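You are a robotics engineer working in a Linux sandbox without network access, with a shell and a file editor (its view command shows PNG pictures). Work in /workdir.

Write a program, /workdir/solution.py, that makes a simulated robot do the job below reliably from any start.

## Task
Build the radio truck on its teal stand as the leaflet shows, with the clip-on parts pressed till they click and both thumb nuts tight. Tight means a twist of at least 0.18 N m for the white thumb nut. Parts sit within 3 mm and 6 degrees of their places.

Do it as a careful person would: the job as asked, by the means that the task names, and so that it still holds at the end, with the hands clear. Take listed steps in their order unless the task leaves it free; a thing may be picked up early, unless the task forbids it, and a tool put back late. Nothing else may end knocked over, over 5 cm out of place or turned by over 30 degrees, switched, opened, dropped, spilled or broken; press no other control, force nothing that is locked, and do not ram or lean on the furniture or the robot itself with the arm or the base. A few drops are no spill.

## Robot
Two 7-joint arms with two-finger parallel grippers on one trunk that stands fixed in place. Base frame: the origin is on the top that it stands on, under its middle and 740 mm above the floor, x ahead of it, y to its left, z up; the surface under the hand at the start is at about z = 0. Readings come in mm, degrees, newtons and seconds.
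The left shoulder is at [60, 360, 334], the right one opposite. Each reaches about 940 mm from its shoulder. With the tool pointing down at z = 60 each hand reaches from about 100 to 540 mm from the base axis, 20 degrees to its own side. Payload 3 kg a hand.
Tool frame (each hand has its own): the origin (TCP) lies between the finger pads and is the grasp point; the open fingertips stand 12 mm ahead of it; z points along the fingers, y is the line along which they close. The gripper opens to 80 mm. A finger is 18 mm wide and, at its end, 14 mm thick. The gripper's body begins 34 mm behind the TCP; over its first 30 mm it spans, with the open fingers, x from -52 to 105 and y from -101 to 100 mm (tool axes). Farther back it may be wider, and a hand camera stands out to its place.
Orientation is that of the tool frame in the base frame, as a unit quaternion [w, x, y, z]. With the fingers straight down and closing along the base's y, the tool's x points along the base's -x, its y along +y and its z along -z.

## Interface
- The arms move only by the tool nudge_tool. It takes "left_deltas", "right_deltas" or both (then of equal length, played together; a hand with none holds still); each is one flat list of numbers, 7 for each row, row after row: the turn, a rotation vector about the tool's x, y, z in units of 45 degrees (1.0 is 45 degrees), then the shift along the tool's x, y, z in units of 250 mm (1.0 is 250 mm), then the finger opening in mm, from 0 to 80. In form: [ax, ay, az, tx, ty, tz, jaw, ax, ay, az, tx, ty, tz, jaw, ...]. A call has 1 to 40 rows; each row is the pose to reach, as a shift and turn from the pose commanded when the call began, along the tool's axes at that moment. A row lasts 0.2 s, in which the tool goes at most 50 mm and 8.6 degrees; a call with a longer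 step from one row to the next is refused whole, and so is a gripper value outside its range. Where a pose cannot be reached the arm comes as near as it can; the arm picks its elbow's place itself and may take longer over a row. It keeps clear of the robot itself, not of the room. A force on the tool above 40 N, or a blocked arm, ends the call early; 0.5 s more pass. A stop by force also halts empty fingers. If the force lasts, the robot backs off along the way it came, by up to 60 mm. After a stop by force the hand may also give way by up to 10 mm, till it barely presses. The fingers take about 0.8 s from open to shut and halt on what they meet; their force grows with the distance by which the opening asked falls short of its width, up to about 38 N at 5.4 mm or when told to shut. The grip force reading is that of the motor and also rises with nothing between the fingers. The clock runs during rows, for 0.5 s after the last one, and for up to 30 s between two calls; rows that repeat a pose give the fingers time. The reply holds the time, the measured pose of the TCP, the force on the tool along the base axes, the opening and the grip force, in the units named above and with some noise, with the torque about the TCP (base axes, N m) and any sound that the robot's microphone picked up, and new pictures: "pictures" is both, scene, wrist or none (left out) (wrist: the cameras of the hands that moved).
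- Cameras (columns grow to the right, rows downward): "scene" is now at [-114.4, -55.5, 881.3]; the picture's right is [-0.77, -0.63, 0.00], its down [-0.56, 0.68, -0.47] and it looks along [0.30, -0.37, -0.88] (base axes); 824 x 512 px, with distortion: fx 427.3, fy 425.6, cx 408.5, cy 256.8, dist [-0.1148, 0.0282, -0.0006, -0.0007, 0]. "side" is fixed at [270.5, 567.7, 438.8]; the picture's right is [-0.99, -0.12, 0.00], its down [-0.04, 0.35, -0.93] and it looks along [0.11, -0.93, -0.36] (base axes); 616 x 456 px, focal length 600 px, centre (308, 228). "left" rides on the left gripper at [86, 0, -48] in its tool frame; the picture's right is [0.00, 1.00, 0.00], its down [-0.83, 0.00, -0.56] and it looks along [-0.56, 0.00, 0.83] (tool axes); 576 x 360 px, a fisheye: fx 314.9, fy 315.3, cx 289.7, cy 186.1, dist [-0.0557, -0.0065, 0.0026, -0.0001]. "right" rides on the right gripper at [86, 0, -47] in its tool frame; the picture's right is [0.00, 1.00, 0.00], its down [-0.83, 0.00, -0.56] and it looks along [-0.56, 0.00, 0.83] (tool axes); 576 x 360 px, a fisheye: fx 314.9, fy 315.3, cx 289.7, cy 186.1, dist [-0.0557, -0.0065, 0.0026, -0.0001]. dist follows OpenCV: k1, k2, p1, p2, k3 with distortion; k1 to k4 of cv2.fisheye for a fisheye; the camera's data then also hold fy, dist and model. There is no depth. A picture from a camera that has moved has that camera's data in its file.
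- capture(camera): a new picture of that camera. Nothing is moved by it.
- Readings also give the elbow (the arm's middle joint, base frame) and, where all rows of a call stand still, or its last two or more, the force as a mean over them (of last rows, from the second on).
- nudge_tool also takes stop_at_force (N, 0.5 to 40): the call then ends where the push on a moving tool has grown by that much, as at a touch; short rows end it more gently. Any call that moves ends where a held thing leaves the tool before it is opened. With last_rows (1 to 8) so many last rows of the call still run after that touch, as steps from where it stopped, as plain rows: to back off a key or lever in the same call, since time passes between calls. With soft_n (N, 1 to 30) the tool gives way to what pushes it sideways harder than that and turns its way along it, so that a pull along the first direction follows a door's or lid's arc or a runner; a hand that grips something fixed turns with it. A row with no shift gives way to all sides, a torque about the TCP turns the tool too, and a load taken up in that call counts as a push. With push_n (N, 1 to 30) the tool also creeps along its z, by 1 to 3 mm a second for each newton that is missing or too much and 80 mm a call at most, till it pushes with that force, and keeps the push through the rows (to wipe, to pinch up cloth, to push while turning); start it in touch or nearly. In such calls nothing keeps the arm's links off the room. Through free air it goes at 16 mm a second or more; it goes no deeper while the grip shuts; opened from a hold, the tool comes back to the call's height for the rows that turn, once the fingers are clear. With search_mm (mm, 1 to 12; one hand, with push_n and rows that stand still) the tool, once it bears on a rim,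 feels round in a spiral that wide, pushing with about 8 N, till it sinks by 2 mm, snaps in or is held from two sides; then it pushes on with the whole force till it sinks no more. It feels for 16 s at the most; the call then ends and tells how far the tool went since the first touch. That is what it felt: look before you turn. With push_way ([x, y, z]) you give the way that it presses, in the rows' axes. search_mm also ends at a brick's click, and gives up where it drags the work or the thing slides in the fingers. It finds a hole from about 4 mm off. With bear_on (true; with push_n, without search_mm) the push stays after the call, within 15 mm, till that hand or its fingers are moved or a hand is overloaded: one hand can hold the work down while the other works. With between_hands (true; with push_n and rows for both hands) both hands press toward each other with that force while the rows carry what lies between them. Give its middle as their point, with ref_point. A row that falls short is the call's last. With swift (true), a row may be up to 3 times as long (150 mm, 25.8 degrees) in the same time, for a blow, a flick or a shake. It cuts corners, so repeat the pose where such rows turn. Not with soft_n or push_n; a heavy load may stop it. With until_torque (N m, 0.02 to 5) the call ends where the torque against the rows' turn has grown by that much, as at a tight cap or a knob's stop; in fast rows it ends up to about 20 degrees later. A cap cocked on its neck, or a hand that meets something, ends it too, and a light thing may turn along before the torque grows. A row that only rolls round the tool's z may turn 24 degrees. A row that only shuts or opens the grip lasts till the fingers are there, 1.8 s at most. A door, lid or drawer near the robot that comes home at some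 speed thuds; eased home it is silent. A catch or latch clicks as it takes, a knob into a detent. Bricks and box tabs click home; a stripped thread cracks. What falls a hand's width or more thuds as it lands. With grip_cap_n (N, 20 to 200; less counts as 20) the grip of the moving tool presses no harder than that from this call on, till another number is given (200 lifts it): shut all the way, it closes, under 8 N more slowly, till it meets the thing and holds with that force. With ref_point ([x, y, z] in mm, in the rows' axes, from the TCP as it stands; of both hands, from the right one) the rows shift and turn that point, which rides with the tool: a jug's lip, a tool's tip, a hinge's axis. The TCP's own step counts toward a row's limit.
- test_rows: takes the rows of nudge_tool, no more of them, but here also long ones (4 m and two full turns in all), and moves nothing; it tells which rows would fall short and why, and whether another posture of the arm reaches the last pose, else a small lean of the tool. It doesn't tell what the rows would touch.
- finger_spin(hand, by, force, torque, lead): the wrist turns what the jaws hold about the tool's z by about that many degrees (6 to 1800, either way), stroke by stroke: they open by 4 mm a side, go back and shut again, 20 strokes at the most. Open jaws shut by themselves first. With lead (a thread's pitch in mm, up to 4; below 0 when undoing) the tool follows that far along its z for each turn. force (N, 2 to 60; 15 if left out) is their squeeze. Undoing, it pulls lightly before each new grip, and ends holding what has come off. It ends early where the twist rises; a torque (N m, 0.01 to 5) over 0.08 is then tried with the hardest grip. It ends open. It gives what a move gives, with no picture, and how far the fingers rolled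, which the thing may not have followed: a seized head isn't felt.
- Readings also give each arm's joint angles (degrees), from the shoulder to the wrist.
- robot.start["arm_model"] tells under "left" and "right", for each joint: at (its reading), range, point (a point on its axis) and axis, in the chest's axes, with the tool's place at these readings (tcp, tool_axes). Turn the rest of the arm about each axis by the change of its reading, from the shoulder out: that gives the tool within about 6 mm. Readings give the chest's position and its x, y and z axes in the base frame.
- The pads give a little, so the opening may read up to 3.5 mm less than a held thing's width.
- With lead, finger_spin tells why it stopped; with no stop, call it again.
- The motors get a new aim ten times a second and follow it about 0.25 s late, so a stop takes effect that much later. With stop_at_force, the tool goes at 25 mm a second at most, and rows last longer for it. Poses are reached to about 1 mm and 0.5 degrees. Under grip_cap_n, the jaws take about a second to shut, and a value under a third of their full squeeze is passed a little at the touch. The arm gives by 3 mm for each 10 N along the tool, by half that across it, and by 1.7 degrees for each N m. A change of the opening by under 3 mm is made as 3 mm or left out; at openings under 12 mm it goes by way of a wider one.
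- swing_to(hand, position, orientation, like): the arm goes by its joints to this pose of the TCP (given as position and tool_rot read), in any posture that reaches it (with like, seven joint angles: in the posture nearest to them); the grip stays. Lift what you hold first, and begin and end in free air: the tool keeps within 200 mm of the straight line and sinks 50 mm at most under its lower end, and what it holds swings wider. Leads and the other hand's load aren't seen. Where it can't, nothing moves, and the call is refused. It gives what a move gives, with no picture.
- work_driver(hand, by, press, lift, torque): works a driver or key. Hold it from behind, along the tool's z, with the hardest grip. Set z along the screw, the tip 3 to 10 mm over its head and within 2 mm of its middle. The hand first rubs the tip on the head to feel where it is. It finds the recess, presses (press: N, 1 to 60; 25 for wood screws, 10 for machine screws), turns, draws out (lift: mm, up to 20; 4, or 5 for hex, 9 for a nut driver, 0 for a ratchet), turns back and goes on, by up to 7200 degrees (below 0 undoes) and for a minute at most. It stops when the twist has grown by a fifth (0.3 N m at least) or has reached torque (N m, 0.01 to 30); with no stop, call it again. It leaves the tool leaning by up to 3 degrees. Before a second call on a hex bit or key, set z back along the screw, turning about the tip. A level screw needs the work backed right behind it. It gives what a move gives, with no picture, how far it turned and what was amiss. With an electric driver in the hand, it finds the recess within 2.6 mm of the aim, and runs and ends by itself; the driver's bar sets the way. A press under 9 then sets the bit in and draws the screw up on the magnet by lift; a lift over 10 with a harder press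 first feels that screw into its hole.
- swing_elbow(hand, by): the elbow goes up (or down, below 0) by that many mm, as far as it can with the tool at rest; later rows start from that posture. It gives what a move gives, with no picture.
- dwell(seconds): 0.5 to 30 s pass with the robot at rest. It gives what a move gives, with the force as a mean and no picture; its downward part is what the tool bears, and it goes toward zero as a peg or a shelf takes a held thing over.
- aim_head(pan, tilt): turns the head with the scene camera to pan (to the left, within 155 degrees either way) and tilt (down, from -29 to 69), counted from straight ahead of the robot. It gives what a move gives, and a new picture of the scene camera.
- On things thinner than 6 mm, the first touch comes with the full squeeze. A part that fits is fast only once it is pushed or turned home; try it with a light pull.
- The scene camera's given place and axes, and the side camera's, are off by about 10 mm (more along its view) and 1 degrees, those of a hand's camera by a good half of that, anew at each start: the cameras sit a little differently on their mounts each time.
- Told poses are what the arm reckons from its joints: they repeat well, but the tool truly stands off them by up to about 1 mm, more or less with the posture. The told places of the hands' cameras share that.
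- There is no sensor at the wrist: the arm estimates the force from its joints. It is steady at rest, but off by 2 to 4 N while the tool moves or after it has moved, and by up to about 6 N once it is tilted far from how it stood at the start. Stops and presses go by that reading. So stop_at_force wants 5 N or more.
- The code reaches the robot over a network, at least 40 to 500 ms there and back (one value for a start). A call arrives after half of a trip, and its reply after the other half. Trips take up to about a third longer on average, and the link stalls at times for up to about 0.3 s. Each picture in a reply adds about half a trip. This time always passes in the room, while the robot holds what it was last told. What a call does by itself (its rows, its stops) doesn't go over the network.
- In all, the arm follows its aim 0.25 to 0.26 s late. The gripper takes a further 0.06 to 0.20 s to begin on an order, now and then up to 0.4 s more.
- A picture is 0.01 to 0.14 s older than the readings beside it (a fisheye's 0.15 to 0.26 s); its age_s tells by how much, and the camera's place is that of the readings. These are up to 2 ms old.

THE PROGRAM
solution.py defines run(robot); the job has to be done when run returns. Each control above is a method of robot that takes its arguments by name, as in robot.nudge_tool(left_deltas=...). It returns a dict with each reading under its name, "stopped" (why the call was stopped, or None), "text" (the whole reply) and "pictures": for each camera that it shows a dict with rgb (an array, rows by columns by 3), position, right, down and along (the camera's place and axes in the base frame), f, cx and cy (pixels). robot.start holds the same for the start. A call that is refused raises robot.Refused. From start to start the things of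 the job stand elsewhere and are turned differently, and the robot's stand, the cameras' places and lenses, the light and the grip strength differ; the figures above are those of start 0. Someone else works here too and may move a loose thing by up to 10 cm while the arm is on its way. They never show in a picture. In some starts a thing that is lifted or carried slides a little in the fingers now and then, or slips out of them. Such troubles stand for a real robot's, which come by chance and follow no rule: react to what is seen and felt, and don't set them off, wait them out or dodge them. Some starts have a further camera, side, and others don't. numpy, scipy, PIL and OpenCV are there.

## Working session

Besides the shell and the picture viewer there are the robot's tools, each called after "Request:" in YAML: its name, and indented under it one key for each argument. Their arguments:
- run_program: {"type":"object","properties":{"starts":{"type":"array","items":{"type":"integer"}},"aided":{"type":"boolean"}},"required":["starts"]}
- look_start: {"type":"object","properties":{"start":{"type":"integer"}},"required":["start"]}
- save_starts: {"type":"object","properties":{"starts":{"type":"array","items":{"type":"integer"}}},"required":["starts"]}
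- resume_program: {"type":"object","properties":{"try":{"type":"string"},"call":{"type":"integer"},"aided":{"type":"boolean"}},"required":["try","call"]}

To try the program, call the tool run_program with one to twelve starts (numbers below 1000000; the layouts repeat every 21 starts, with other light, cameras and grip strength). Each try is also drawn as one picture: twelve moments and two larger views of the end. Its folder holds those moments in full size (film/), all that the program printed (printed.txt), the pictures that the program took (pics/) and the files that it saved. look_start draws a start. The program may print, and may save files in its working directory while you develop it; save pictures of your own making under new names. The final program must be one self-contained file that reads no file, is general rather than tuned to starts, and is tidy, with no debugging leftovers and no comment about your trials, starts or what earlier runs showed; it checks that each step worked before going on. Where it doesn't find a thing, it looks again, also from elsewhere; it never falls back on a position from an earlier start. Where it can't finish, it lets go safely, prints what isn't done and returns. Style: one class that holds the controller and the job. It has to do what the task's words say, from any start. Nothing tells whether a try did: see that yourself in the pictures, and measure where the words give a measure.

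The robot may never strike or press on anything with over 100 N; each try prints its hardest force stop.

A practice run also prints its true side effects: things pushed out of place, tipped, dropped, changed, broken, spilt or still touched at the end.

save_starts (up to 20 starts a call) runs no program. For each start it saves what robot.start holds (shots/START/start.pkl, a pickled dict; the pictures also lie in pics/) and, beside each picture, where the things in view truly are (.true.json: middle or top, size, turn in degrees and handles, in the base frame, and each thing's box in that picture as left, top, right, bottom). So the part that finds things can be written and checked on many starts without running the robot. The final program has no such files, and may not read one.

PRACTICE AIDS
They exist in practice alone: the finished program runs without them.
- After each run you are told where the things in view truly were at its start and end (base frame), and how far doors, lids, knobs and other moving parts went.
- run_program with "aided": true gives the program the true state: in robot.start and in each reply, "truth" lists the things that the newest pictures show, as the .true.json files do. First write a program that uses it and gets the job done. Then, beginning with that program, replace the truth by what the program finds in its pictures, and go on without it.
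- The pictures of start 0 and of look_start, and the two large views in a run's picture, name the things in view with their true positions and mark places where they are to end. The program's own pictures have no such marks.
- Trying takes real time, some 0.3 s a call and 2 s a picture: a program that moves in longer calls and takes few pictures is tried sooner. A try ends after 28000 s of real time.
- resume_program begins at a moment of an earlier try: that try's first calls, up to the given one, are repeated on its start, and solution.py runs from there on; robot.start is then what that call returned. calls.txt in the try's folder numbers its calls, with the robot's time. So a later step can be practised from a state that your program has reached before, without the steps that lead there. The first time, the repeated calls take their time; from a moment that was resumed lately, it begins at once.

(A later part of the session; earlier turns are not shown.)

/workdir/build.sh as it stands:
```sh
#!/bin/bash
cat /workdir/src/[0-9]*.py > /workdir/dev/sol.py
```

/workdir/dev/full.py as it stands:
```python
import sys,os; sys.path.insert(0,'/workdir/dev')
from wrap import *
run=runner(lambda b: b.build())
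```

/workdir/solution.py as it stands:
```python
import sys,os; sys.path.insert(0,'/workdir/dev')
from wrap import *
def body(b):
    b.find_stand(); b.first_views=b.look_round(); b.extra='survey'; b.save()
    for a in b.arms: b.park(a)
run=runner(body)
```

```bash
cd /workdir; cat src/50_robot.py
```

```text
# ---------------------------------------------------------------- the controller and the job

PARK = np.array([0.0, -15, 0, 60, 0, 90, 0])
FLOOR = 90
EFFORT = np.array([1, 1, 0.8, 0.7, 0.4, 0.4, 0.25])


class TruckBuilder:
    def __init__(self, robot):
        self.robot, self.state, self.sounds = robot, dict(robot.start), []
        self.dice = np.random.default_rng(0)
        self.kit = make_kit()
        self.mounts, self.screens = make_hull(mount_solids()), make_hull(mount_solids(66))
        self.holds = {kind: make_holds(self.kit[kind], pinches) for kind, pinches in PINCHES.items()}
        self.parts, self.stand, self.failures, self.phantoms = [], None, [], []
        self.first_views, self.first_places = [], []
        self.set_room(-500, [(480, -1500, 1500)], 2000)
        self.arms = [self.make_arm(name) for name in ("left", "right")]

    def make_arm(self, name):
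        chain = make_chain(self.robot.start, name)
        arm = Record(name=name, chain=chain, balls=arm_balls(chain), jaw=80.0, correction=np.eye(4), load=None,
                     top=0, slant=np.zeros(2))
        arm.aim = self.tool(arm)
        arm.camera = inv(arm.aim) @ make_view(self.robot.start["pictures"][name], np.eye(4)).told
        return arm

    # ------------------------------------------------------------ single calls

    def call(self, control, **arguments):
        """Works a control. Raises InterruptedError if a held part has left the fingers."""
        try:
            reply = getattr(self.robot, control)(**arguments)
        except self.robot.Refused:
            reply = {"stopped": "refused", "text": ""}
        self.state.update(reply)
        self.sounds += [line for line in reply["text"].splitlines() if line.startswith("heard")]
        for arm in self.arms:
            if arm.load and "left the tool" in (reply["stopped"] or ""):
                self.state.update(self.robot.nudge_tool(pictures="none", **{arm.name + "_deltas": [0] * 14}))
            if arm.load and self.state[arm.name + "_gripper_width"] < 2:
                part, arm.load, arm.aim = arm.load, None, self.tool(arm)
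                part.frame, part.state = arm.aim @ inv(part.grip), "lost"
                raise InterruptedError(f"The {part.kind} slipped out of the fingers.")
        return reply

    def clicks(self):
        return sum("snap" in sound or "click" in sound for sound in self.sounds)

    def tool(self, arm):
        frame = shift(*self.state[arm.name + "_position"])
        frame[:3, :3] = Rotation.from_quat(np.roll(self.state[arm.name + "_tool_rot"], -1)).as_matrix()
        return frame

    def joints(self, arm):
        return np.array(self.state[arm.name + "_joint angles"], float)

    def other(self, arm):
        return self.arms[arm is self.arms[0]]

    def play(self, ways, pictures="none", **options):
        """Plays a list of tool frames for each (arm, frames) pair, all in one call."""
        for arm, frames in ways:
            steps = [untwist(inv(arm.aim) @ frame) for frame in frames]
            options[arm.name + "_deltas"] = [float(v) for step in steps for v in (*step[3:] / 45, *step[:3] / 250, arm.jaw)]
        reply = self.call("nudge_tool", pictures=pictures, **options)
        for arm, frames in ways:
            arm.aim = self.tool(arm) if reply["stopped"] else frames[-1]
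        return reply

    def glide(self, arm, goal, pace=40, rest=0, **options):
        """Moves the tool straight to the goal through free air, by at most pace a row. Tells whether it got there."""
        for _ in range(4):
            distance, angle = apart(arm.aim, goal)
            count = int(max(distance / pace, angle / 7.5)) + 1
            frames = list(between(arm.aim, goal, np.arange(1, count + 1) / count)) + [goal] * rest
            if self.play([(arm, frames[:40])], **options)["stopped"] or count <= 40:
                break
        return self.arrived(arm, goal)

    def arrived(self, arm, goal):
        distance, angle = apart(self.tool(arm), goal)
        if distance < 3 and angle < 2:
            return True
        arm.aim = self.tool(arm)
        return False

    def set_jaw(self, arm, opening):
        arm.jaw = float(np.clip(opening, 0, 80))
        self.play([(arm, [arm.aim] * 2)])
        return self.state[arm.name + "_gripper_width"]

    def look(self, arm):
        picture = self.play([(arm, [arm.aim] * 2)], pictures="wrist")["pictures"][arm.name]
        view = make_view(picture, arm.correction)
        view.tool, view.opening = self.tool(arm), self.state[arm.name + "_gripper_width"]
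        view.blockers = [(self.screens, np.eye(4))]
        for each in self.arms:
            solids = hand_solids(self.state[each.name + "_gripper_width"])
            hand = make_hull(solids[:5] if each is arm else solids)
            hand.planes[:, 3] -= 1.5
            view.blockers.append((hand, self.tool(each)))
        return view

    # ------------------------------------------------------------ travel

    def things(self, *without):
        """The (shape, frame) pairs of the stand and of the parts that lie about or are fitted."""
        return [(part.shape, part.frame) for part in self.parts + [self.stand]
                if part and part.state in ("loose", "fitted") and not any(part is each for each in without)]

    def truck(self):
        """The (shape, frame) pairs of the fitted parts."""
        return [(part.shape, part.frame) for part in self.parts if part.state == "fitted"]

    def gauge(self, arm, load=None, low=False, neighbour=None):
        """A function that gives, for postures, the arm's room to the surroundings and to the robot itself.

        load is a (shape, frame in the tool) pair. With low, the hand may come near the table and the parts."""
        balls, other = arm.balls, self.other(arm)
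        if load:
            centres, radii = cover(apply(arm.chain.tool @ load[1], load[0].skin))
            balls = Record(link=np.r_[balls.link, np.full(len(radii), 7)], centre=np.vstack([balls.centre, centres]),
                           radius=np.r_[balls.radius, radii])
        fixed = ball_centres(other.chain, other.balls, self.joints(other) if neighbour is None else neighbour)[0]
        outer, inner, far = balls.link >= 2, balls.link <= 2, balls.link >= 5
        high = outer & ((balls.link < 6) | (balls.radius > 45)) if low else outer
        tree = cKDTree(np.vstack([apply(frame, shape.skin[::5]) for shape, frame in self.things()] + [[0, 0, -1000]]))

        def measure(joints):
            centres = ball_centres(arm.chain, balls, joints)
            flat, size = centres.reshape(-1, 3), centres.shape[:2]
            room = np.minimum(depths(self.easel, flat).min(1), flat[:, 1] - self.wall).reshape(size) - balls.radius
            parts = tree.query(centres[:, high], distance_upper_bound=90)[0]
            ground = np.minimum(parts - 8, centres[:, high, 2] - (20 if low else FLOOR)) - balls.radius[high]
            body = np.minimum((cdist(flat, fixed) - other.balls.radius - 10).min(1).reshape(size),
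                              depths(self.mounts, flat).min(1).reshape(size) + np.where(high, 0, 30))
            own = norm(centres[:, far, None] - centres[:, None, inner], axis=3) - balls.radius[inner]
            return (np.minimum(room[:, high].min(1), ground.min(1)),
                    np.minimum((body - balls.radius)[:, outer].min(1), (own.min(2) - balls.radius[far]).min(1)))

        return measure

    def route(self, arm, goal, measure):
        """Postures that lead from the present one to the goal along clear straight lines, or None."""
        start, limits = self.joints(arm), arm.chain.limits
        ends = np.array([start, goal])
        slack, wanted = np.minimum(*measure(ends)) - 3, 18 if arm.load else 10

        def clear(one, other):
            shares = np.linspace(0, 1, int(abs((other - one) * EFFORT).max() / 2) + 3)[:, None]
            line = one + shares * (other - one)
            away = abs((line[:, None] - ends) * EFFORT).max(2)
            return (np.minimum(*measure(line)) > np.minimum((slack + 0.6 * away).min(1), wanted)).all()

        if clear(start, goal):
            return [goal]
        shares = self.dice.dirichlet([0.5, 0.5, 0.25], 240)
        spread = self.dice.normal(size=(240, 7)) * self.dice.uniform(2, 22, (240, 1)) / np.sqrt(EFFORT)
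        nodes = np.clip(shares @ [start, goal, PARK] + spread, limits[:, 0] + 8, limits[:, 1] - 8)
        nodes = np.vstack([ends, nodes[np.minimum(*measure(nodes)) > wanted + 10]])
        costs, checked = cdist(nodes * EFFORT, nodes * EFFORT) + 8, set()
        costs[0, 1] = 0
        for _ in range(400):
            before = dijkstra(costs, indices=0, return_predecessors=True)[1]
            if before[1] < 0:
                break
            path = [1]
            while path[0]:
                path.insert(0, before[path[0]])
            for leg in zip(path, path[1:]):
                if leg not in checked and not clear(*nodes[list(leg)]):
                    costs[leg] = 0
                    break
                checked.add(leg)
            else:
                return list(nodes[path[1:]])
        return None

    def hop(self, arm, posture, roomy):
        """Goes to a near posture: by the joints where there is room, else by rows along the same way."""
        start, goal = self.joints(arm), tool_of(arm.chain, posture)[0]
        orientation = np.roll(Rotation.from_matrix(goal[:3, :3]).as_quat(), 1).tolist()
        if roomy and self.call("swing_to", hand=arm.name, position=goal[:3, 3].tolist(), orientation=orientation,
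                               like=posture.tolist())["stopped"] != "refused":
            arm.aim = goal
            return self.arrived(arm, goal)
        frames = tool_of(arm.chain, start + np.linspace(0, 1, 300)[:, None] * (posture - start))
        frames[0] = arm.aim
        sizes = np.cumsum([max(np.divide(apart(*pair), (30, 6))) for pair in zip(frames, frames[1:])])
        chosen = list(frames[1:][np.diff(sizes.astype(int), prepend=0) > 0]) + [goal]
        for first in range(0, len(chosen), 20):
            if self.play([(arm, chosen[first:first + 20])])["stopped"]:
                break
        return self.arrived(arm, goal)

    def retreat(self, arm):
        """Lifts the hand back to the height from which it came down."""
        for most, pace in ((13, 6), (400, 40)):
            climb = min(most, arm.top - arm.aim[2, 3])
            if climb > 2:
                self.glide(arm, shift(*climb * arm.slant, climb) @ arm.aim, pace)

    def travel(self, arm, posture):
        """Takes the arm, with what it holds, to the posture clear of everything. Tells whether it got there."""
        self.retreat(arm)
        arm.top, arm.slant = 0, np.zeros(2)
        measure = self.gauge(arm, arm.load and (arm.load.shape, inv(arm.load.grip)))
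        for _ in range(3):
            way = self.route(arm, posture, measure)
            if way is None:
                return False
            stops = []
            for one, other in zip([self.joints(arm)] + way, way):
                count = int(abs((other - one) * EFFORT).max() / 48) + 1
                stops += [one + (other - one) * (index + 1) / count for index in range(count)]
            for stop in stops:
                line = np.linspace(self.joints(arm), stop, 8)
                if not self.hop(arm, stop, measure(line)[1].min() > 35) or abs(self.joints(arm) - stop).max() > 25:
                    break
            else:
                return True
        return apart(self.tool(arm), tool_of(arm.chain, posture)[0])[0] < 3

    def hover(self, arm, way):
        """Brings the arm, with the other one out of its way, to where a planned way down begins."""
        self.park(self.other(arm))
        return self.hover_beside(arm, way)

    def hover_beside(self, arm, way):
        if not self.travel(arm, way.hover):
            return self.shun(arm, way)
        arm.top, arm.slant = arm.aim[2, 3], way.slant
        return True

    def shun(self, arm, way):
        """Notes that a way down has failed, so that later plans prefer another."""
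        self.failures.append((arm, way.goal))
        return False

    def park(self, arm):
        return abs(self.joints(arm) - PARK).max() < 5 or self.travel(arm, PARK)

    def postures(self, arm, goals, measure, styles=STYLES):
        """For each goal and style a posture, and what it costs (inf if it does not reach the goal freely)."""
        goals = np.reshape(goals, (-1, 4, 4))
        seeds = seed_postures(arm.chain, goals, styles)
        joints, miss = solve(arm.chain, np.repeat(goals, len(styles), 0), seeds, seeds, margin=5)
        room, robot = measure(joints)
        edge = np.minimum(joints - arm.chain.limits[:, 0], arm.chain.limits[:, 1] - joints).min(1)
        costs = (abs(joints[:, 2]) / 100 + (joints[:, 4] / 220) ** 2 + np.maximum(0, 1 - edge / 15) + np.maximum(0, 1 - room / 30)
                 + 1.5 * np.maximum(0, 1 - robot / 60))
        costs = np.where((miss < 0.5) & (room > 8) & (robot > 12), costs, np.inf)
        return joints.reshape(len(goals), -1, 7), costs.reshape(len(goals), -1)

    def best_postures(self, arm, goals, styles):
        joints, costs = self.postures(arm, goals, self.gauge(arm), styles)
        return joints[np.arange(len(joints)), costs.argmin(1)], costs.min(1)

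    # ------------------------------------------------------------ looking round

    def viewpoint(self, arm, target, distance, yaw, tilt):
        """The tool frame at which the hand's camera looks at the target."""
        frame = turn("z", yaw) @ DOWN @ turn("y", tilt)
        return shift(*(target - apply(frame @ arm.camera, [0, 0, distance]))) @ frame

    def find_stand(self):
        """Places the stand roughly by the head's camera, and the wall and the leaflet by the stand."""
        picture = self.state["pictures"]["scene"]
        for pan in (0, -40, 40, -20, None):
            blob = teal_blob(picture["rgb"])
            if len(blob) > 400:
                way, eye = head_ray(picture, blob.mean(0)), np.array(picture["position"])
                place = eye + way * (15 - eye[2]) / way[2]
                self.set_stand(shift(*place[:2]) @ turn("z", -90))
                return True
            if pan is not None:
                for arm in self.arms:
                    self.park(arm)
                self.call("aim_head", pan=pan, tilt=60)
                picture = self.state["pictures"]["scene"]
        return False

    def set_stand(self, frame):
        self.stand = Record(kind="stand", shape=self.kit["stand"], frame=frame, state="fitted")
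        self.set_room(min(frame[1, 3] - 490, -505), [(frame[0, 3] + 170, -1500, 1500)], frame[1, 3] + 365)

    def set_room(self, wall, feet, border):
        """Sets the y of the wall, the feet of the leaflets and the y from which on the table belongs to other work."""
        backdrop = backdrop_solids(feet, (self.stand.frame[0, 3] if self.stand else 275) + 425)
        self.wall, self.border, self.easel = wall, border, make_hull(backdrop)
        self.fixtures = make_hull(mount_solids() + backdrop + [box(-900, 1500, wall - 900, wall, 0, 390, ""),
                                                               box(150, 1500, border, border + 900, 0, 30, "")])

    def circle(self, arm, target, distance, count):
        """Postures from which the hand's camera sees the target from different sides; the other arm makes way."""
        self.park(self.other(arm))
        goals = np.array([self.viewpoint(arm, target, distance, yaw, tilt) @ shift(y=self.dice.choice(BOTH) * distance / 4)
                          for yaw in range(0, 360, 30) for tilt in (-5, 12, 30)])
        joints, costs = self.best_postures(arm, goals, STYLES[:3])
        chosen = []
        while len(chosen) < count and np.isfinite(costs).any():
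            novelty = [min([apart(goal, goals[i])[1] for i in chosen] + [120]) for goal in goals]
            chosen.append(np.argmin(costs - np.array(novelty) / 25))
            costs[chosen[-1]] = np.inf
        return sorted(joints[chosen], key=lambda posture: posture[6])

    def by_reach(self, point):
        """The arms, the one that gets to the point more easily first."""
        return sorted(self.arms, key=lambda arm: strain(norm(point[:2] - arm.chain.points[0, :2])))

    def look_closely(self, part):
        """Pictures of the part from near by and from several sides."""
        target, views = apply(part.frame, part.shape.middle), []
        for distance in (max(175, 235 - target[2]), 270):
            for arm in self.by_reach(target):
                for posture in self.circle(arm, target, distance, 4) if len(views) < 3 else ():
                    arm.jaw = 80.0
                    if self.travel(arm, posture):
                        views.append(self.look(arm))
        return views

    def calibrate(self, arm):
        """Finds how the hand's camera sits, and where the stand is, from pictures of the stand taken from all round."""
        views, shape = [], self.stand.shape
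        for distance in (235, 275, 315):
            for posture in self.circle(arm, self.stand.frame[:3, 3] + [0, 0, 15], distance, 6):
                self.set_jaw(arm, (80, 50, 20)[len(views) % 3])
                if self.travel(arm, posture):
                    views += [view for view in [self.look(arm)] if len(teal_blob(view.rgb)) > 1500]
            if len(views) >= 4:
                arm.correction, frame = find_mount(views, shape)
                self.note("mount", arm.name, untwist(arm.correction), frame[:3, 3], support(views, shape, frame))
                if support(views, shape, frame)[0] > 0.3:
                    self.set_stand(frame)
                    return views
        return []

    def survey(self, arm, cells, wanted, distance):
        """Takes the pictures that best give each cell of the table its wanted number of views, and counts them off."""
        low, high = cells.min(0), cells.max(0)
        targets = [np.r_[self.dice.uniform(low[:2], high[:2]), 0] for _ in range(70)]
        goals = np.array([self.viewpoint(arm, target, distance, yaw + self.dice.uniform(-30, 30), self.dice.uniform(8, 36))
                          for target in targets for yaw in (0, 90, 180, 270)])
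        self.park(self.other(arm))
        joints, costs = self.best_postures(arm, goals, STYLES[:1])
        goals, joints = goals[costs < 1.2], joints[costs < 1.2]
        view, shares = make_view(self.robot.start["pictures"][arm.name], np.eye(4)), []
        for goal in goals:
            view.frame = goal @ arm.camera
            eye, pixels = view.frame[:3, 3], project(view, cells)
            shown = in_picture(view, pixels, 25) & (pixels[:, 1] < 290) & ~hidden(self.screens, np.eye(4), cells, eye)
            shares.append(shown * np.clip(4.2 - 3 * norm(cells - eye, axis=1) / distance, 0, 1))
        shares, chosen, views = np.reshape(shares, (len(goals), len(cells))), [], []
        while len(goals) and len(chosen) < 14:
            gains = np.minimum(shares, np.maximum(wanted, 0)).sum(1)
            if gains.max() < max(1, 0.012 * len(cells)):
                break
            chosen.append(gains.argmax())
            wanted -= shares[chosen[-1]]
            shares[norm((goals @ arm.camera - goals[chosen[-1]] @ arm.camera)[:, :3, 3], axis=1) < 0.22 * distance] = 0
        while chosen:
            index = min(chosen, key=lambda i: norm((joints[i] - self.joints(arm)) * EFFORT))
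            chosen.remove(index)
            if self.travel(arm, joints[index]):
                views.append(self.look(arm))
        return views

    def table_cells(self, low, high):
        cells = np.mgrid[low[0]:high[0]:30, low[1]:high[1]:30, 5:6].reshape(3, -1).T.astype(float)
        free = (depths(self.screens, cells).min(1) > 15) & (depths(self.easel, cells).min(1) > -90)
        return cells[free & (cells[:, 0] > -20) & (cells[:, 1] > self.wall - 70)]

    def look_round(self):
        """Calibrates both hands' cameras and takes pictures of the whole work area."""
        views = []
        for arm in self.arms:
            views += self.calibrate(arm)
            x, y = self.stand.frame[:2, 3]
            if arm is self.arms[0]:
                cells = self.table_cells((-10, y - 560), (x + 300, y + 430))
                wanted = np.full(len(cells), 2.6)
                near = norm(cells[:, :2] - arm.chain.points[0, :2], axis=1) < 820
                share = wanted * near
                views += self.survey(arm, cells, share, 340)
                wanted = share + wanted * ~near
            else:
                views += self.survey(arm, cells, wanted, 340)
        return views
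```

```bash
cd /workdir; cat src/55_find.py src/75_seat.py
```

```text
    # ------------------------------------------------------------ keeping track of the parts

    def open_table(self, chart, border):
        points = np.dstack([chart.grid, np.full(chart.seen.shape, 5)])
        free = depths(self.easel, points.reshape(-1, 3)).min(1).reshape(chart.seen.shape) > 0
        return free & (points[..., 1] > self.wall - 10) & (points[..., 1] < border)

    def doubt(self, kind, frame, earlier):
        """How much speaks against a find: it reaches into the leaflet, has been looked for there in vain, or the earlier
        pictures show it there already although no such part lay there."""
        shape = self.kit[kind]
        middle = apply(frame, shape.middle)
        if (depths(self.easel, apply(frame, shape.skin[::3])).min(1) < -4).mean() > 0.15:
            return 1
        if any(each == kind and norm(apply(place, shape.middle) - middle) < 4
               and min(apart(place, turned)[1] for turned in frame @ shape.symmetries) < 15 for each, place in self.phantoms):
            return 0.5
        if any(each is shape and norm(apply(place, shape.middle) - middle) < 25 for each, place in self.first_places):
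            return 0
        return max(0, support(best_views(earlier, middle, 4), shape, frame, self.first_places)[0] - 0.12) * 2

    def assign(self, chart, views, border, tumbled, earlier=()):
        """Gives the lost parts the places at which the chart shows them."""
        kinds, allowed = [part.kind for part in self.parts if part.state == "lost"], self.open_table(chart, border)
        for kind, frame, merit in find_parts(chart, views, self.kit, kinds, self.things(), allowed, tumbled,
                                             lambda kind, frame: self.doubt(kind, frame, earlier)):
            part = next(part for part in self.parts if part.kind == kind and part.state == "lost")
            if tumbled or merit < 0.8:
                self.note("found", kind, merit, apply(frame, part.shape.middle), frame[2, :3])
            part.frame, part.state = frame, "loose"
            part.views = best_views(views, apply(frame, part.shape.middle), 5)

    def take_stock(self):
        """Finds the wall, the leaflets and the parts."""
        views = self.look_round()
        x, y = self.stand.frame[:2, 3]
        chart = make_map(views, (-30, y - 620), (x + 340, y + 470))
        self.set_room(find_wall(chart, y - 450) or self.wall, find_easels(chart, x + 150) or [(x + 170, -1500, 1500)], self.border)
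        for step, (kind, carrier, place) in enumerate(STEPS):
            carrier = next(part for part in self.parts + [self.stand] if part.kind == carrier)
            self.parts.append(Record(kind=kind, shape=self.kit[kind], carrier=carrier, seat=shift(*place), step=step,
                                     state="lost", home=False, frame=None, tries=0))
        self.assign(chart, views, self.border - 15, False)
        self.first_views, self.first_places = views, self.things()

    def seek(self, part):
        """Looks for a lost part round where it was last seen, then all over the table. Tells whether it was found."""
        if part.frame is not None and part.carrier.state == "fitted" and apart(part.frame, self.seat_frame(part))[0] < 90:
            self.inspect(part, [])
        x, y = self.stand.frame[:2, 3]
        whole = np.array([-30, self.wall - 60]), np.array([x + 340, self.border + 220])
        areas = [(*whole, 340), (*whole, 260)]
        if part.frame is not None:
            middle = apply(part.frame, part.shape.middle)[:2]
            areas.insert(0, (middle - 125 - part.shape.radius, middle + 125 + part.shape.radius, 250))
        for low, high, distance in areas:
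            if part.state != "lost":
                break
            cells, views = self.table_cells(low, high), []
            wanted = np.full(len(cells), 3.5)
            for arm in self.by_reach((low + high) / 2):
                if np.maximum(wanted, 0).sum() > 0.3 * len(cells):
                    views += self.survey(arm, cells, wanted, distance)
            self.review(views)
            self.assign(make_map(views, low, high, self.truck()), views, self.border + 220, True,
                        self.first_views if distance != 260 and part.frame is not None else ())
            self.note("seek", part.kind, len(views), [each.kind for each in self.parts if each.state == "lost"])
        return part.state != "lost"

    def review(self, views):
        """Counts those loose parts as lost that the pictures should show and do not."""
        for part in self.parts:
            near = part.state == "loose" and best_views(views, apply(part.frame, part.shape.middle), 4)
            if near and support(near, part.shape, part.frame, self.things(part))[1] > 60:
                merit = merit_of(near, part.shape, settle(near, part.shape, part.frame, self.things(part)), self.things(part))
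                if merit < 0.5:
                    self.note("review", part.kind, merit)
                if merit < 0.28:
                    part.state = "lost"

    def check_place(self, part, views):
        """Refits a loose part to new pictures. Tells whether it still lies about where it was thought to; else it is lost."""
        others = self.things(part)
        if support(views, part.shape, part.frame, others)[1] < 15:
            return True
        frame = pin_down(views, part.shape, part.frame, others, 6, 0.04)
        merit = merit_of(views, part.shape, frame, others)
        if merit_of(part.views, part.shape, frame, others) > merit_of(part.views, part.shape, part.frame, others) - 0.25:
            views = part.views[-6:] + views
            frame = pin_down(views, part.shape, frame, others, 1.5, 0.02)
        self.note("place", part.kind, merit, untwist(inv(part.frame) @ frame), len(views))
        if merit < 0.4:
            part.state = "lost"
            self.phantoms.append((part.kind, part.frame))
            return False
        part.frame, part.views = min(frame @ part.shape.symmetries, key=lambda each: apart(each, part.frame)[1]), views
        return True

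    def check_grip(self, arm, knocked=False):
        """Takes a picture, and follows the held part if it has slid in the fingers, by its weight or by a knock."""
        part, view = arm.load, self.look(arm)
        slide = track(view, part.marks, 30 if knocked else 5, self.truck())
        if not np.allclose(slide, np.eye(4)):
            self.note("SLID", untwist(slide)[[0, 2, 4]])
        part.grip = part.grip @ inv(slide)
        part.marks = imprint(view, part.shape, view.tool @ inv(part.grip), self.truck())
        view.blockers.append((part.shape, view.tool @ inv(part.grip)))
        return view

    def locate(self, part, views):
        """The part's seat as the pictures show it, by its carrier and all that is clipped to that."""
        carrier = part.carrier
        group = [carrier] + [each for each in self.parts if each.home and each.carrier is carrier and each.kind in CLIPPED]
        members = [(each.shape, each.seat if each is not carrier else np.eye(4)) for each in group]
        frame = fit(views, members, carrier.frame, (1.5, 1.5, 0.7, 0.3, 0.3, 0.7), others=self.things(*group))
        self.note("carrier", untwist(inv(carrier.frame) @ frame), support(views, carrier.shape, frame, self.things(carrier)))
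        return frame @ part.seat

    def tipped(self, part, seat, view):
        """Whether the picture shows the truck tipped over the stand's edge toward the held part's seat."""
        correction, scores = seat @ inv(self.seat_frame(part)), []
        view.blockers.append((part.shape, view.tool @ inv(part.grip)))
        angles = np.array([angle for angle in np.arange(-7.5, 8, 0.5) if angle * part.seat[0, 3] >= 0])
        for angle in angles:
            edge = self.stand.frame @ shift(42 * np.sign(angle), 0, 33)
            truck = [(shape, correction @ edge @ turn("y", angle) @ inv(edge) @ frame) for shape, frame in self.truck()]
            scores.append(sum(np.prod(support([view], *member, truck[:index] + truck[index + 1:], 0.4))
                              for index, member in enumerate(truck)))
        self.note("tipped", np.round(scores[::2]).astype(int).tolist())
        return np.max(scores, where=abs(angles) > 1.7, initial=0) > 1.2 * np.max(scores, where=abs(angles) < 1.2, initial=0) + 10

    def inspect(self, part, views):
        """Makes sure that a part is on its seat, from more sides if these pictures leave doubt.

        If it is not, it counts as loose where it is seen, or as lost."""
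        others, slack = self.things(part), 8 if part.kind == "nut" else 5.5 if part.kind in CLIPPED else 4
        for closely in (False, True):
            views = self.look_closely(part) if closely else views
            if not views:
                continue
            seat = self.locate(part, views)
            frame, merit = find_near(views, part.shape, seat, others)
            out = depths(part.shape, apply(inv(seat) @ frame, part.shape.corners)).min(1).max()
            self.note("inspect", part.kind, out, merit, untwist(inv(seat) @ frame))
            if out < slack and merit > (0.3 if closely else 0.4):
                part.frame, part.state = self.seat_frame(part), "fitted"
                part.home = part.home or part.kind not in CLIPPED + ("nut",)
                return
            part.frame, part.state, part.views = frame, "loose" if merit > 0.45 else "lost", views
        part.home = False

    # ------------------------------------------------------------ pressing

    def plan_touch(self, arm, place, presses, neighbour=PARK, shunned=None):
        """How the arm best rests its fingertips on one of the points given in the place's frame, or None.

        If a point is shunned, the hand leaves room round it for the other one."""
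        frames, openings = touch_frames(presses)
        frames = place @ frames
        relief = make_relief(self.things(), self.fixtures, frames[:, :2, 3])
        costs = room_costs(relief, shift(z=3) @ frames, openings, TOUCHING)[0]
        if shunned is not None:
            points = PALM @ frames[:, :3, :3].transpose(0, 2, 1) + frames[:, None, :3, 3]
            wrists = frames[:, :3, 3] - 207 * frames[:, :3, 2]
            costs += (np.maximum(0, 90 - norm(points[..., :2] - shunned[:2], axis=2).min(1))
                      + np.maximum(0, 175 - norm(wrists[:, :2] - shunned[:2], axis=1)) / 3) / 30
        plan = self.approach(arm, frames, costs, neighbour=neighbour)
        if plan:
            plan.arm, plan.frame, plan.opening = arm, inv(place) @ plan.goal, openings[plan.index]
        return plan

    def far_post(self, part):
        return (-90 * np.sign(part.seat[0, 3]), 0, 65.2), 3, 0

    def plan_steadying(self, part, arm, posture):
        """How the other hand holds the far end of the chassis down while the arm stands in this posture."""
        return self.plan_touch(self.other(arm), part.carrier.frame, [self.far_post(part)], posture)

    def reach_down(self, plan, goal):
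        """Brings the hovering hand's fingertips just over the spot that they are to press."""
        self.set_jaw(plan.arm, plan.opening)
        return (self.glide(plan.arm, shift(z=12) @ goal) and self.glide(plan.arm, shift(z=2) @ goal, rest=2, stop_at_force=12)
                or self.shun(plan.arm, plan))

    def steady(self, part, arm):
        """Rests the other hand on the far post if pressing the part would tip the chassis.

        Gives the (arm, frame) pairs that are to push along with the arm, or None if the other hand can't get there."""
        if part.kind not in OUTBOARD:
            return []
        plan = self.plan_steadying(part, arm, self.joints(arm))
        self.note("steady", plan and plan.cost)
        if plan and self.hover_beside(plan.arm, plan) and self.reach_down(plan, plan.goal):
            return [(plan.arm, plan.goal)]
        return None

    def push(self, hands, force):
        """Pushes each (arm, frame) down with about that force, and eases off."""
        shares = np.r_[np.linspace(0.15, 1, 7), 1, 1]
        self.play([(arm, [shift(*share * give(goal, force)) @ goal for share in shares]) for arm, goal in hands],
                  stop_at_force=min(force + 8, 39))
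        self.note("pushed", *[x for arm, goal in hands for x in (self.tool(arm)[:3, 3] - goal[:3, 3], self.force(arm)[2])])
        self.play([(arm, list(between(arm.aim, shift(z=0.5) @ goal, (0.3, 0.6, 1, 1)))) for arm, goal in hands])

    def peck(self, arm, goal, helpers):
        """Lifts the held part off the studs and winds it lightly down toward the goal. Gives how far above that it bears."""
        shares = np.r_[np.arange(1, 15) / 14, 1, 1]
        heights = np.r_[7, 7, 7, 7, 4.7 - 4.5 * shares]
        circles = np.r_[np.zeros(4), 0.8 * (1 - shares ** 2) * np.exp(16j * shares)]
        frames = [shift(step.real, step.imag, height) @ goal for step, height in zip(circles, heights)]
        frames[:2] = [shift(z=goal[2, 3] + 7 - arm.aim[2, 3]) @ arm.aim] * 2
        along = [(helper, [shift(z=0.35 * (min(height, 5) - 3)) @ rest for height in heights]) for helper, rest in helpers]
        self.play([(arm, frames)] + along, stop_at_force=22)
        return self.tool(arm)[2, 3] - goal[2, 3]

    def clip(self, part, arm, goal, again):
        """Feels for the studs with the held part till it sinks onto them, and presses it on. Tells whether it was pressed.

        The first time, the expected height of the studs is trusted; again, only what is felt."""
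        clicks, helpers, top = self.clicks(), self.steady(part, arm), -np.inf if again else STUD
        if helpers is not None or part.kind not in OVERHANGING:
            heights = []
            for place in peck_places():
                height = self.peck(arm, shift(*place) @ goal, helpers or [])
                top = max(top, height)
                heights.append(height)
                if height < top - 1.4 or self.clicks() > clicks:
                    break
            self.note("pecks", heights, "at", place @ goal[:3, :3], (self.tool(arm)[:3, 3] - goal[:3, 3]) * [1, 1, 0] @ goal[:3, :3])
        if helpers is not None:
            self.push([(arm, shift(*self.tool(arm)[:3, 3] - goal[:3, 3]) @ goal)] + helpers, 30 if again else 24)
        self.park(self.other(arm))
        part.home = self.clicks() > clicks
        return helpers is not None

    def plan_thumbing(self, part):
        plans = []
        for arm in self.arms:
            post = apply(part.carrier.frame, self.far_post(part)[0]) if part.kind in OUTBOARD else None
            plan = self.plan_touch(arm, part.frame, PRESSES[part.kind], shunned=post)
            if plan and post is not None:
                helper = self.plan_steadying(part, arm, plan.posture)
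                plan.cost += helper.cost if helper else np.inf
            plans += [plan] if plan and np.isfinite(plan.cost) else []
        return min(plans, key=lambda plan: plan.cost, default=None)

    def thumb(self, part):
        """Presses a part that rests on its seat home with the fingertips; if it does not click, it is to be taken off again."""
        plan, clicks = self.plan_thumbing(part), self.clicks()
        if plan and self.hover(plan.arm, plan):
            self.note("thumb", part.kind, plan.arm.name, plan.cost, untwist(plan.frame @ inv(DOWN)), plan.opening)
            goal = self.locate(part, [self.look(plan.arm)]) @ plan.frame
            helpers = self.steady(part, plan.arm) if self.reach_down(plan, goal) else None
            for force in (24, 32):
                if helpers is not None and self.clicks() == clicks:
                    self.push([(plan.arm, goal)] + helpers, force)
            self.park(self.other(plan.arm))
            self.retreat(plan.arm)
        part.home = self.clicks() > clicks
        if not part.home:
            part.state = "loose"

    # ------------------------------------------------------------ seating parts

    def preview(self, part, plan):
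        """Pictures of the seat taken with the empty hand from where it will bring the part, which would hide it."""
        arm, views = plan.arm, []
        if part.kind in HIDING and self.hover(arm, plan.place):
            arm.jaw = plan.width + 2 * plan.slack
            for height in (60, 30, 15):
                self.glide(arm, shift(z=height + ENTRIES.get(part.kind, 4)) @ plan.place.goal)
                views.append(self.look(arm))
        return views

    def align(self, arm, heights, views):
        """Brings the held part down over its seat in stages, looking at both. Gives the seat as it was seen, or None."""
        part = arm.load
        for stage, height in enumerate(heights):
            views += [self.check_grip(arm)] if stage else []
            seat = self.locate(part, views)
            if not self.glide(arm, shift(z=height) @ seat @ part.grip, rest=2, **{"stop_at_force": 10} if height < 20 else {}):
                return None
        return seat

    def sink(self, arm, goal, force=6):
        """Lets the held part gently down to the goal. Gives how far from that it came to rest."""
        self.glide(arm, goal, pace=3, rest=2, stop_at_force=force)
        self.note("sink", self.tool(arm)[:3, 3] - goal[:3, 3], self.force(arm))
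        return self.tool(arm)[:3, 3] - goal[:3, 3]

    def lower(self, arm, seat, height):
        """Lets the held part down to this height over its seat, circling if it catches at the entry. Tells whether it got there."""
        part, entry = arm.load, ENTRIES[arm.load.kind]
        held, first = seat @ part.grip, max(height, entry - 5)
        for radius in (1.5, 2.8, 0):
            x, y, caught = self.sink(arm, shift(z=first) @ held)
            free = caught < (2.6 if first < 3 else 1.5)
            if free and not (first > 3 and self.tipped(part, seat, self.look(arm))):
                goal = shift(0.7 * x, 0.7 * y, height) @ held
                return first == height or any(self.sink(arm, goal, force)[2] < most for force, most in ((6, 1.5), (9, 3.5)))
            if radius:
                level = (entry if free else first + caught) - 1.3
                self.play([(arm, [shift(z=level) @ step @ held for step in spiral(radius)])], stop_at_force=15)
        return False

    def tighten(self, arm, part, seat):
        """Spins the nut, which is between the fingers on its thread, down till it is tight."""
        arm.load, part.frame, part.state, turns = None, self.seat_frame(part), "fitted", 0
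        rise = arm.aim[2, 3] - (seat @ part.grip)[2, 3]
        for torque in (0.25, 0.25, 0.25, 0.25, 0.2):
            reply = self.call("finger_spin", hand=arm.name, by=720, force=20, torque=torque, lead=PITCH)
            arm.aim, arm.jaw = self.tool(arm), self.state[arm.name + "_gripper_width"]
            turns += reply.get("fingers rolled", 0) / 360
            self.note("spin", turns, untwist(inv(seat) @ arm.aim)[:3])
            if reply["stopped"]:
                part.home = "twist" in reply["stopped"]
                break
            centre = apply(seat, part.grip[:3, 3]) + [0, 0, max(0, rise - turns * PITCH)]
            self.glide(arm, shift(*centre - arm.aim[:3, 3]) @ arm.aim, rest=2)
        self.set_jaw(arm, part.width + 14)
        self.retreat(arm)

    def retighten(self, part):
        """Takes hold of a nut that is on its post but not yet tight, and spins it on."""
        plan = self.plan_fitting(part)
        if plan and self.hover(plan.arm, plan.place):
            seat, part.grip = self.locate(part, [self.look(plan.arm)]), inv(part.frame) @ plan.place.goal
            self.set_jaw(plan.arm, plan.width + 14)
            if self.glide(plan.arm, shift(z=1.5) @ seat @ part.grip, rest=2, stop_at_force=10):
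                self.tighten(plan.arm, part, seat)
                self.inspect(part, [self.look(plan.arm)])

    def deliver(self, part, plan, views):
        """Carries the held part to its place, seats it, presses or screws it home if it can, and lets go."""
        arm, entry, view = plan.arm, ENTRIES.get(part.kind, 4), self.carry(plan)
        if not view:
            return None
        views.append(view)
        part.grip = part.shape.symmetries[plan.place.index] @ part.grip
        for again in (False, True, True):
            seat = self.align(arm, (entry + 25, entry + 7, entry + 3)[2 * again:], views)
            if seat is None:
                break
            if part.kind in CLIPPED:
                pressed = self.clip(part, arm, seat @ part.grip, again)
                seated = part.home or (part.kind not in OVERHANGING and (again or not pressed))
                if not (pressed or seated):
                    break
            else:
                seated = self.lower(arm, seat, THREAD if part.kind == "nut" else 2 if part.kind in AXLES else 0)
            if seated:
                if part.kind == "nut":
                    self.tighten(arm, part, seat)
                else:
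                    self.let_go(arm, plan.slack, "fitted", self.seat_frame(part))
                return (part.home and part.kind in CLIPPED) or self.inspect(part, [self.look(arm)])
            self.glide(arm, shift(z=entry + 7) @ seat @ part.grip, pace=6)
            views.append(self.check_grip(arm, knocked=True))
        self.shun(arm, plan.place)
        return self.put_back(plan)
```

```bash
cd /workdir; ./build.sh; cp dev/full.py solution.py
```

```text
(no output)
```

Request:
run_program:
  starts: [4,5,7,9]
  aided: true

```text
start 4: the program ran to its end; ended at 3022 s after 1340 calls; force stops 0; side effects: none; picture: runs/060_start4/film.png
truly, at the start (base frame, mm): truck chassis middle [166.0, -658.0, 33.0], turned 180.0 degrees; truck battery middle [265.0, -238.0, 9.0], turned -78.0 degrees; plain axle middle [115.0, -195.0, 27.0], turned -36.0 degrees; geared axle middle [153.0, -10.0, 27.0], turned -86.0 degrees; truck body middle [353.0, -592.0, 18.0], turned -88.0 degrees; spare wheel middle [356.0, -143.0, 9.0], turned -108.0 degrees; truck motor middle [311.0, -420.0, 10.0], turned 145.0 degrees; radio receiver middle [461.0, -269.0, 8.0], turned -38.0 degrees; truck bumper middle [436.0, -674.0, 7.0], turned 105.0 degrees; bull bar middle [455.0, -364.0, 13.0], turned 163.0 degrees; white thumb nut middle [267.0, -120.0, 7.0], turned 158.0 degrees; white thumb nut middle [178.0, -295.0, 7.0], turned -82.0 degrees; truck seat middle [392.0, -400.0, 17.0], turned -166.0 degrees; roll bar middle [269.0, -336.0, 9.0], turned 155.0 degrees; truck aerial middle [395.0, -39.0, 46.0], turned -95.0 degrees; exhaust stack middle [256.0, 3.0, 7.0], turned -177.0 degrees
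truly, at the end (base frame, mm): truck chassis middle [325.0, -300.0, 67.0], turned -90.0 degrees; truck battery middle [325.0, -290.0, 51.0], turned -90.0 degrees; plain axle middle [325.0, -372.0, 53.0], turned -91.0 degrees; geared axle middle [325.0, -228.0, 53.0], turned -90.0 degrees; truck body middle [325.0, -299.0, 74.0], turned -90.0 degrees; spare wheel middle [325.0, -210.0, 79.0], turned -79.0 degrees; truck motor middle [328.0, -242.0, 52.0], turned -90.0 degrees; radio receiver middle [325.0, -337.0, 50.0], turned -90.0 degrees; truck bumper middle [325.0, -185.0, 49.0], turned -90.0 degrees; bull bar middle [326.0, -414.0, 62.0], turned -91.0 degrees; white thumb nut middle [325.0, -210.0, 95.0], turned 9.0 degrees; white thumb nut middle [326.0, -390.0, 95.0], turned 20.0 degrees; truck seat middle [325.0, -289.0, 91.0], turned -90.0 degrees; roll bar middle [325.0, -252.0, 100.0], turned 89.0 degrees; truck aerial middle [341.0, -353.0, 134.0], turned -127.0 degrees; exhaust stack middle [309.0, -353.0, 109.0], turned -83.0 degrees
The beacon slipped out of the fingers.
The bull bar slipped out of the fingers.
The truck is built.
calls 1337 1735 s cpu 195 MB 741

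start 5: the program ran to its end; ended at 1826 s after 839 calls; force stops 0; side effects: none; picture: runs/060_start5/film.png
truly, at the start (base frame, mm): truck chassis middle [196.0, -569.0, 33.0], turned 93.0 degrees; truck battery middle [383.0, -135.0, 9.0], turned -69.0 degrees; plain axle middle [283.0, -15.0, 27.0], turned 117.0 degrees; geared axle middle [158.0, 49.0, 27.0], turned -22.0 degrees; truck body middle [286.0, -488.0, 18.0], turned -86.0 degrees; spare wheel middle [410.0, 3.0, 9.0], turned -165.0 degrees; truck motor middle [431.0, 75.0, 10.0], turned -73.0 degrees; radio receiver middle [188.0, -214.0, 8.0], turned 111.0 degrees; truck bumper middle [114.0, -198.0, 7.0], turned 174.0 degrees; bull bar middle [247.0, -304.0, 13.0], turned 80.0 degrees; white thumb nut middle [434.0, -273.0, 7.0], turned -2.0 degrees; white thumb nut middle [214.0, -366.0, 7.0], turned 29.0 degrees; truck seat middle [476.0, -444.0, 17.0], turned 136.0 degrees; roll bar middle [119.0, -77.0, 6.0], turned 80.0 degrees; truck aerial middle [486.0, 7.0, 46.0], turned -85.0 degrees; exhaust stack middle [381.0, -349.0, 7.0], turned -49.0 degrees
truly, at the end (base frame, mm): truck chassis middle [325.0, -200.0, 67.0], turned -90.0 degrees; truck battery middle [325.0, -190.0, 51.0], turned 89.0 degrees; plain axle middle [324.0, -272.0, 53.0], turned 90.0 degrees; geared axle middle [326.0, -128.0, 53.0], turned -91.0 degrees; truck body middle [326.0, -199.0, 74.0], turned -90.0 degrees; spare wheel middle [326.0, -110.0, 79.0], turned 149.0 degrees; truck motor middle [329.0, -143.0, 52.0], turned -90.0 degrees; radio receiver middle [325.0, -237.0, 50.0], turned 90.0 degrees; truck bumper middle [326.0, -86.0, 49.0], turned -90.0 degrees; bull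 bar middle [325.0, -315.0, 62.0], turned -90.0 degrees; white thumb nut middle [326.0, -110.0, 95.0], turned -166.0 degrees; white thumb nut middle [172.0, -309.0, 7.0], turned 21.0 degrees; truck seat middle [476.0, -444.0, 17.0], turned 136.0 degrees; roll bar middle [119.0, -77.0, 6.0], turned 80.0 degrees; truck aerial middle [486.0, 7.0, 46.0], turned -85.0 degrees; exhaust stack middle [381.0, -349.0, 7.0], turned -49.0 degrees
Not fitted: nut, roll bar, seat, exhaust, aerial, cab, beacon, beacon
calls 839 1020 s cpu 205 MB 761

start 7: the program ran to its end; ended at 1908 s after 819 calls; force stops 0; side effects: none; picture: runs/060_start7/film.png
truly, at the start (base frame, mm): truck chassis middle [221.0, -369.0, 33.0], turned 86.0 degrees; truck battery middle [457.0, -67.0, 9.0], turned 116.0 degrees; plain axle middle [297.0, 61.0, 27.0], turned -55.0 degrees; geared axle middle [132.0, -91.0, 27.0], turned 37.0 degrees; truck body middle [321.0, -264.0, 18.0], turned -79.0 degrees; spare wheel middle [230.0, 279.0, 9.0], turned -154.0 degrees; truck motor middle [422.0, 240.0, 10.0], turned -116.0 degrees; radio receiver middle [305.0, 182.0, 8.0], turned -38.0 degrees; truck bumper middle [580.0, -253.0, 7.0], turned -103.0 degrees; bull bar middle [261.0, -65.0, 13.0], turned -78.0 degrees; white thumb nut middle [197.0, 8.0, 7.0], turned 72.0 degrees; white thumb nut middle [78.0, 113.0, 7.0], turned -84.0 degrees; truck seat middle [406.0, -209.0, 17.0], turned -110.0 degrees; roll bar middle [439.0, 70.0, 6.0], turned -146.0 degrees; truck aerial middle [505.0, 93.0, 46.0], turned -93.0 degrees; exhaust stack middle [377.0, 190.0, 7.0], turned -35.0 degrees
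truly, at the end (base frame, mm): truck chassis middle [325.0, 1.0, 67.0], turned -89.0 degrees; truck battery middle [325.0, 10.0, 51.0], turned 91.0 degrees; plain axle middle [326.0, -71.0, 53.0], turned -89.0 degrees; geared axle middle [325.0, 72.0, 53.0], turned -89.0 degrees; truck body middle [325.0, 2.0, 74.0], turned -89.0 degrees; spare wheel middle [324.0, 90.0, 79.0], turned -93.0 degrees; truck motor middle [328.0, 58.0, 52.0], turned -89.0 degrees; radio receiver middle [326.0, -36.0, 50.0], turned -89.0 degrees; truck bumper middle [324.0, 115.0, 49.0], turned -89.0 degrees; bull bar middle [326.0, -114.0, 62.0], turned -89.0 degrees; white thumb nut middle [326.0, -89.0, 95.0], turned -46.0 degrees; white thumb nut middle [324.0, 90.0, 95.0], turned 8.0 degrees; truck seat middle [325.0, 12.0, 91.0], turned -89.0 degrees; roll bar middle [324.0, 49.0, 100.0], turned 92.0 degrees; truck aerial middle [341.0, -52.0, 134.0], turned 86.0 degrees; exhaust stack middle [309.0, -52.0, 109.0], turned -69.0 degrees
The truck is built.
calls 819 1147 s cpu 141 MB 755

start 9: the program ran to its end; ended at 2296 s after 925 calls; force stops 0; side effects: none; picture: runs/060_start9/film.png
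truly, at the start (base frame, mm): truck chassis middle [205.0, -317.0, 33.0], turned -81.0 degrees; truck battery middle [422.0, 42.0, 9.0], turned 133.0 degrees; plain axle middle [120.0, 11.0, 27.0], turned -172.0 degrees; geared axle middle [316.0, 190.0, 27.0], turned 17.0 degrees; truck body middle [332.0, -323.0, 18.0], turned -91.0 degrees; spare wheel middle [221.0, 82.0, 9.0], turned -166.0 degrees; truck motor middle [594.0, 245.0, 10.0], turned 128.0 degrees; radio receiver middle [274.0, -85.0, 8.0], turned 102.0 degrees; truck bumper middle [467.0, -75.0, 7.0], turned -156.0 degrees; bull bar middle [154.0, -87.0, 13.0], turned -103.0 degrees; white thumb nut middle [23.0, -123.0, 7.0], turned 175.0 degrees; white thumb nut middle [487.0, -196.0, 7.0], turned -96.0 degrees; truck seat middle [429.0, -167.0, 17.0], turned -172.0 degrees; roll bar middle [421.0, 314.0, 6.0], turned -158.0 degrees; truck aerial middle [477.0, 157.0, 46.0], turned -107.0 degrees; exhaust stack middle [126.0, -139.0, 7.0], turned -6.0 degrees
truly, at the end (base frame, mm): truck chassis middle [325.0, 1.0, 67.0], turned -90.0 degrees; truck battery middle [326.0, 11.0, 51.0], turned -90.0 degrees; plain axle middle [325.0, -72.0, 53.0], turned -90.0 degrees; geared axle middle [325.0, 72.0, 53.0], turned -89.0 degrees; truck body middle [326.0, 2.0, 74.0], turned -90.0 degrees; spare wheel middle [326.0, 91.0, 79.0], turned 89.0 degrees; truck motor middle [328.0, 58.0, 52.0], turned -90.0 degrees; radio receiver middle [325.0, -36.0, 50.0], turned 90.0 degrees; truck bumper middle [326.0, 115.0, 49.0], turned -90.0 degrees; bull bar middle [325.0, -114.0, 62.0], turned -89.0 degrees; white thumb nut middle [325.0, 91.0, 95.0], turned 41.0 degrees; white thumb nut middle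 [325.0, -89.0, 95.0], turned -66.0 degrees; truck seat middle [326.0, 12.0, 91.0], turned -90.0 degrees; roll bar middle [326.0, 49.0, 100.0], turned 89.0 degrees; truck aerial middle [341.0, -52.0, 134.0], turned 44.0 degrees; exhaust stack middle [309.0, -52.0, 109.0], turned -62.0 degrees
The truck is built.
calls 925 1346 s cpu 145 MB 750
```

```bash
cd /workdir; cat dev/lg.sh; grep -n "\-\- nut" runs/060_start5/log.txt | head -3; awk '$1>=690' runs/060_start5/log.txt | cut -c1-170 | head -110
```

```text
#!/bin/bash
# lg.sh RUN_startS from to : log lines without routine ones
awk -v a=${2:-0} -v b=${3:-99999} '$1>=a && $1<=b' /workdir/runs/$1*/log.txt | grep -v "^[0-9]* \(carrier\|tipped\|spin\|sink\|shut\|pushed\|steady\|--\) " | grep -v " grip .* $" | grep -v "heard: snap\|stopped nudge row .*touch\|stopped finge" | awk '!($2=="place" && $(NF-7)+0>0.5)' | awk '!($2=="inspect" && $(NF-7)+0<2.5 && $(NF-6)+0>0.5)' | cut -c1-${W:-150}
155:525 -- nut 1 580s
172:563 -- nut 1 709s
174:577 -- nut 2 717s
696 place nut 1.10 [0.1 0.1 0.1 0.0 -0.1 0.2] 10
696 -- nut 9 875s
696 no plan nut [172.2 -309.0 -1.1] [0.0 0.0 1.0]
710 place nut 1.12 [-0.0 0.0 -0.0 0.1 -0.1 0.2] 10
710 review exhaust 0.29
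710 -- nut 10 894s
710 no plan nut [172.1 -309.0 -1.1] [0.0 0.0 1.0]
723 place nut 1.08 [0.0 0.1 -0.0 0.0 -0.1 0.2] 10
723 -- nut 11 912s
723 no plan nut [172.1 -309.0 -1.1] [0.0 0.0 1.0]
738 place nut 1.10 [-0.2 -0.0 -0.0 0.0 -0.1 -0.3] 10
738 review exhaust 0.26
758 seek exhaust 10 [exhaust]
822 found exhaust 0.63 [239.8 343.7 6.9] [1.0 0.0 -0.0]
822 seek exhaust 28 []
822 -- nut 12 998s
822 no plan nut [171.9 -309.0 -1.2] [0.0 0.0 1.0]
837 place nut 1.09 [0.1 -0.0 -0.0 0.0 -0.0 -0.1] 10grep: warning: stray \ before -
```

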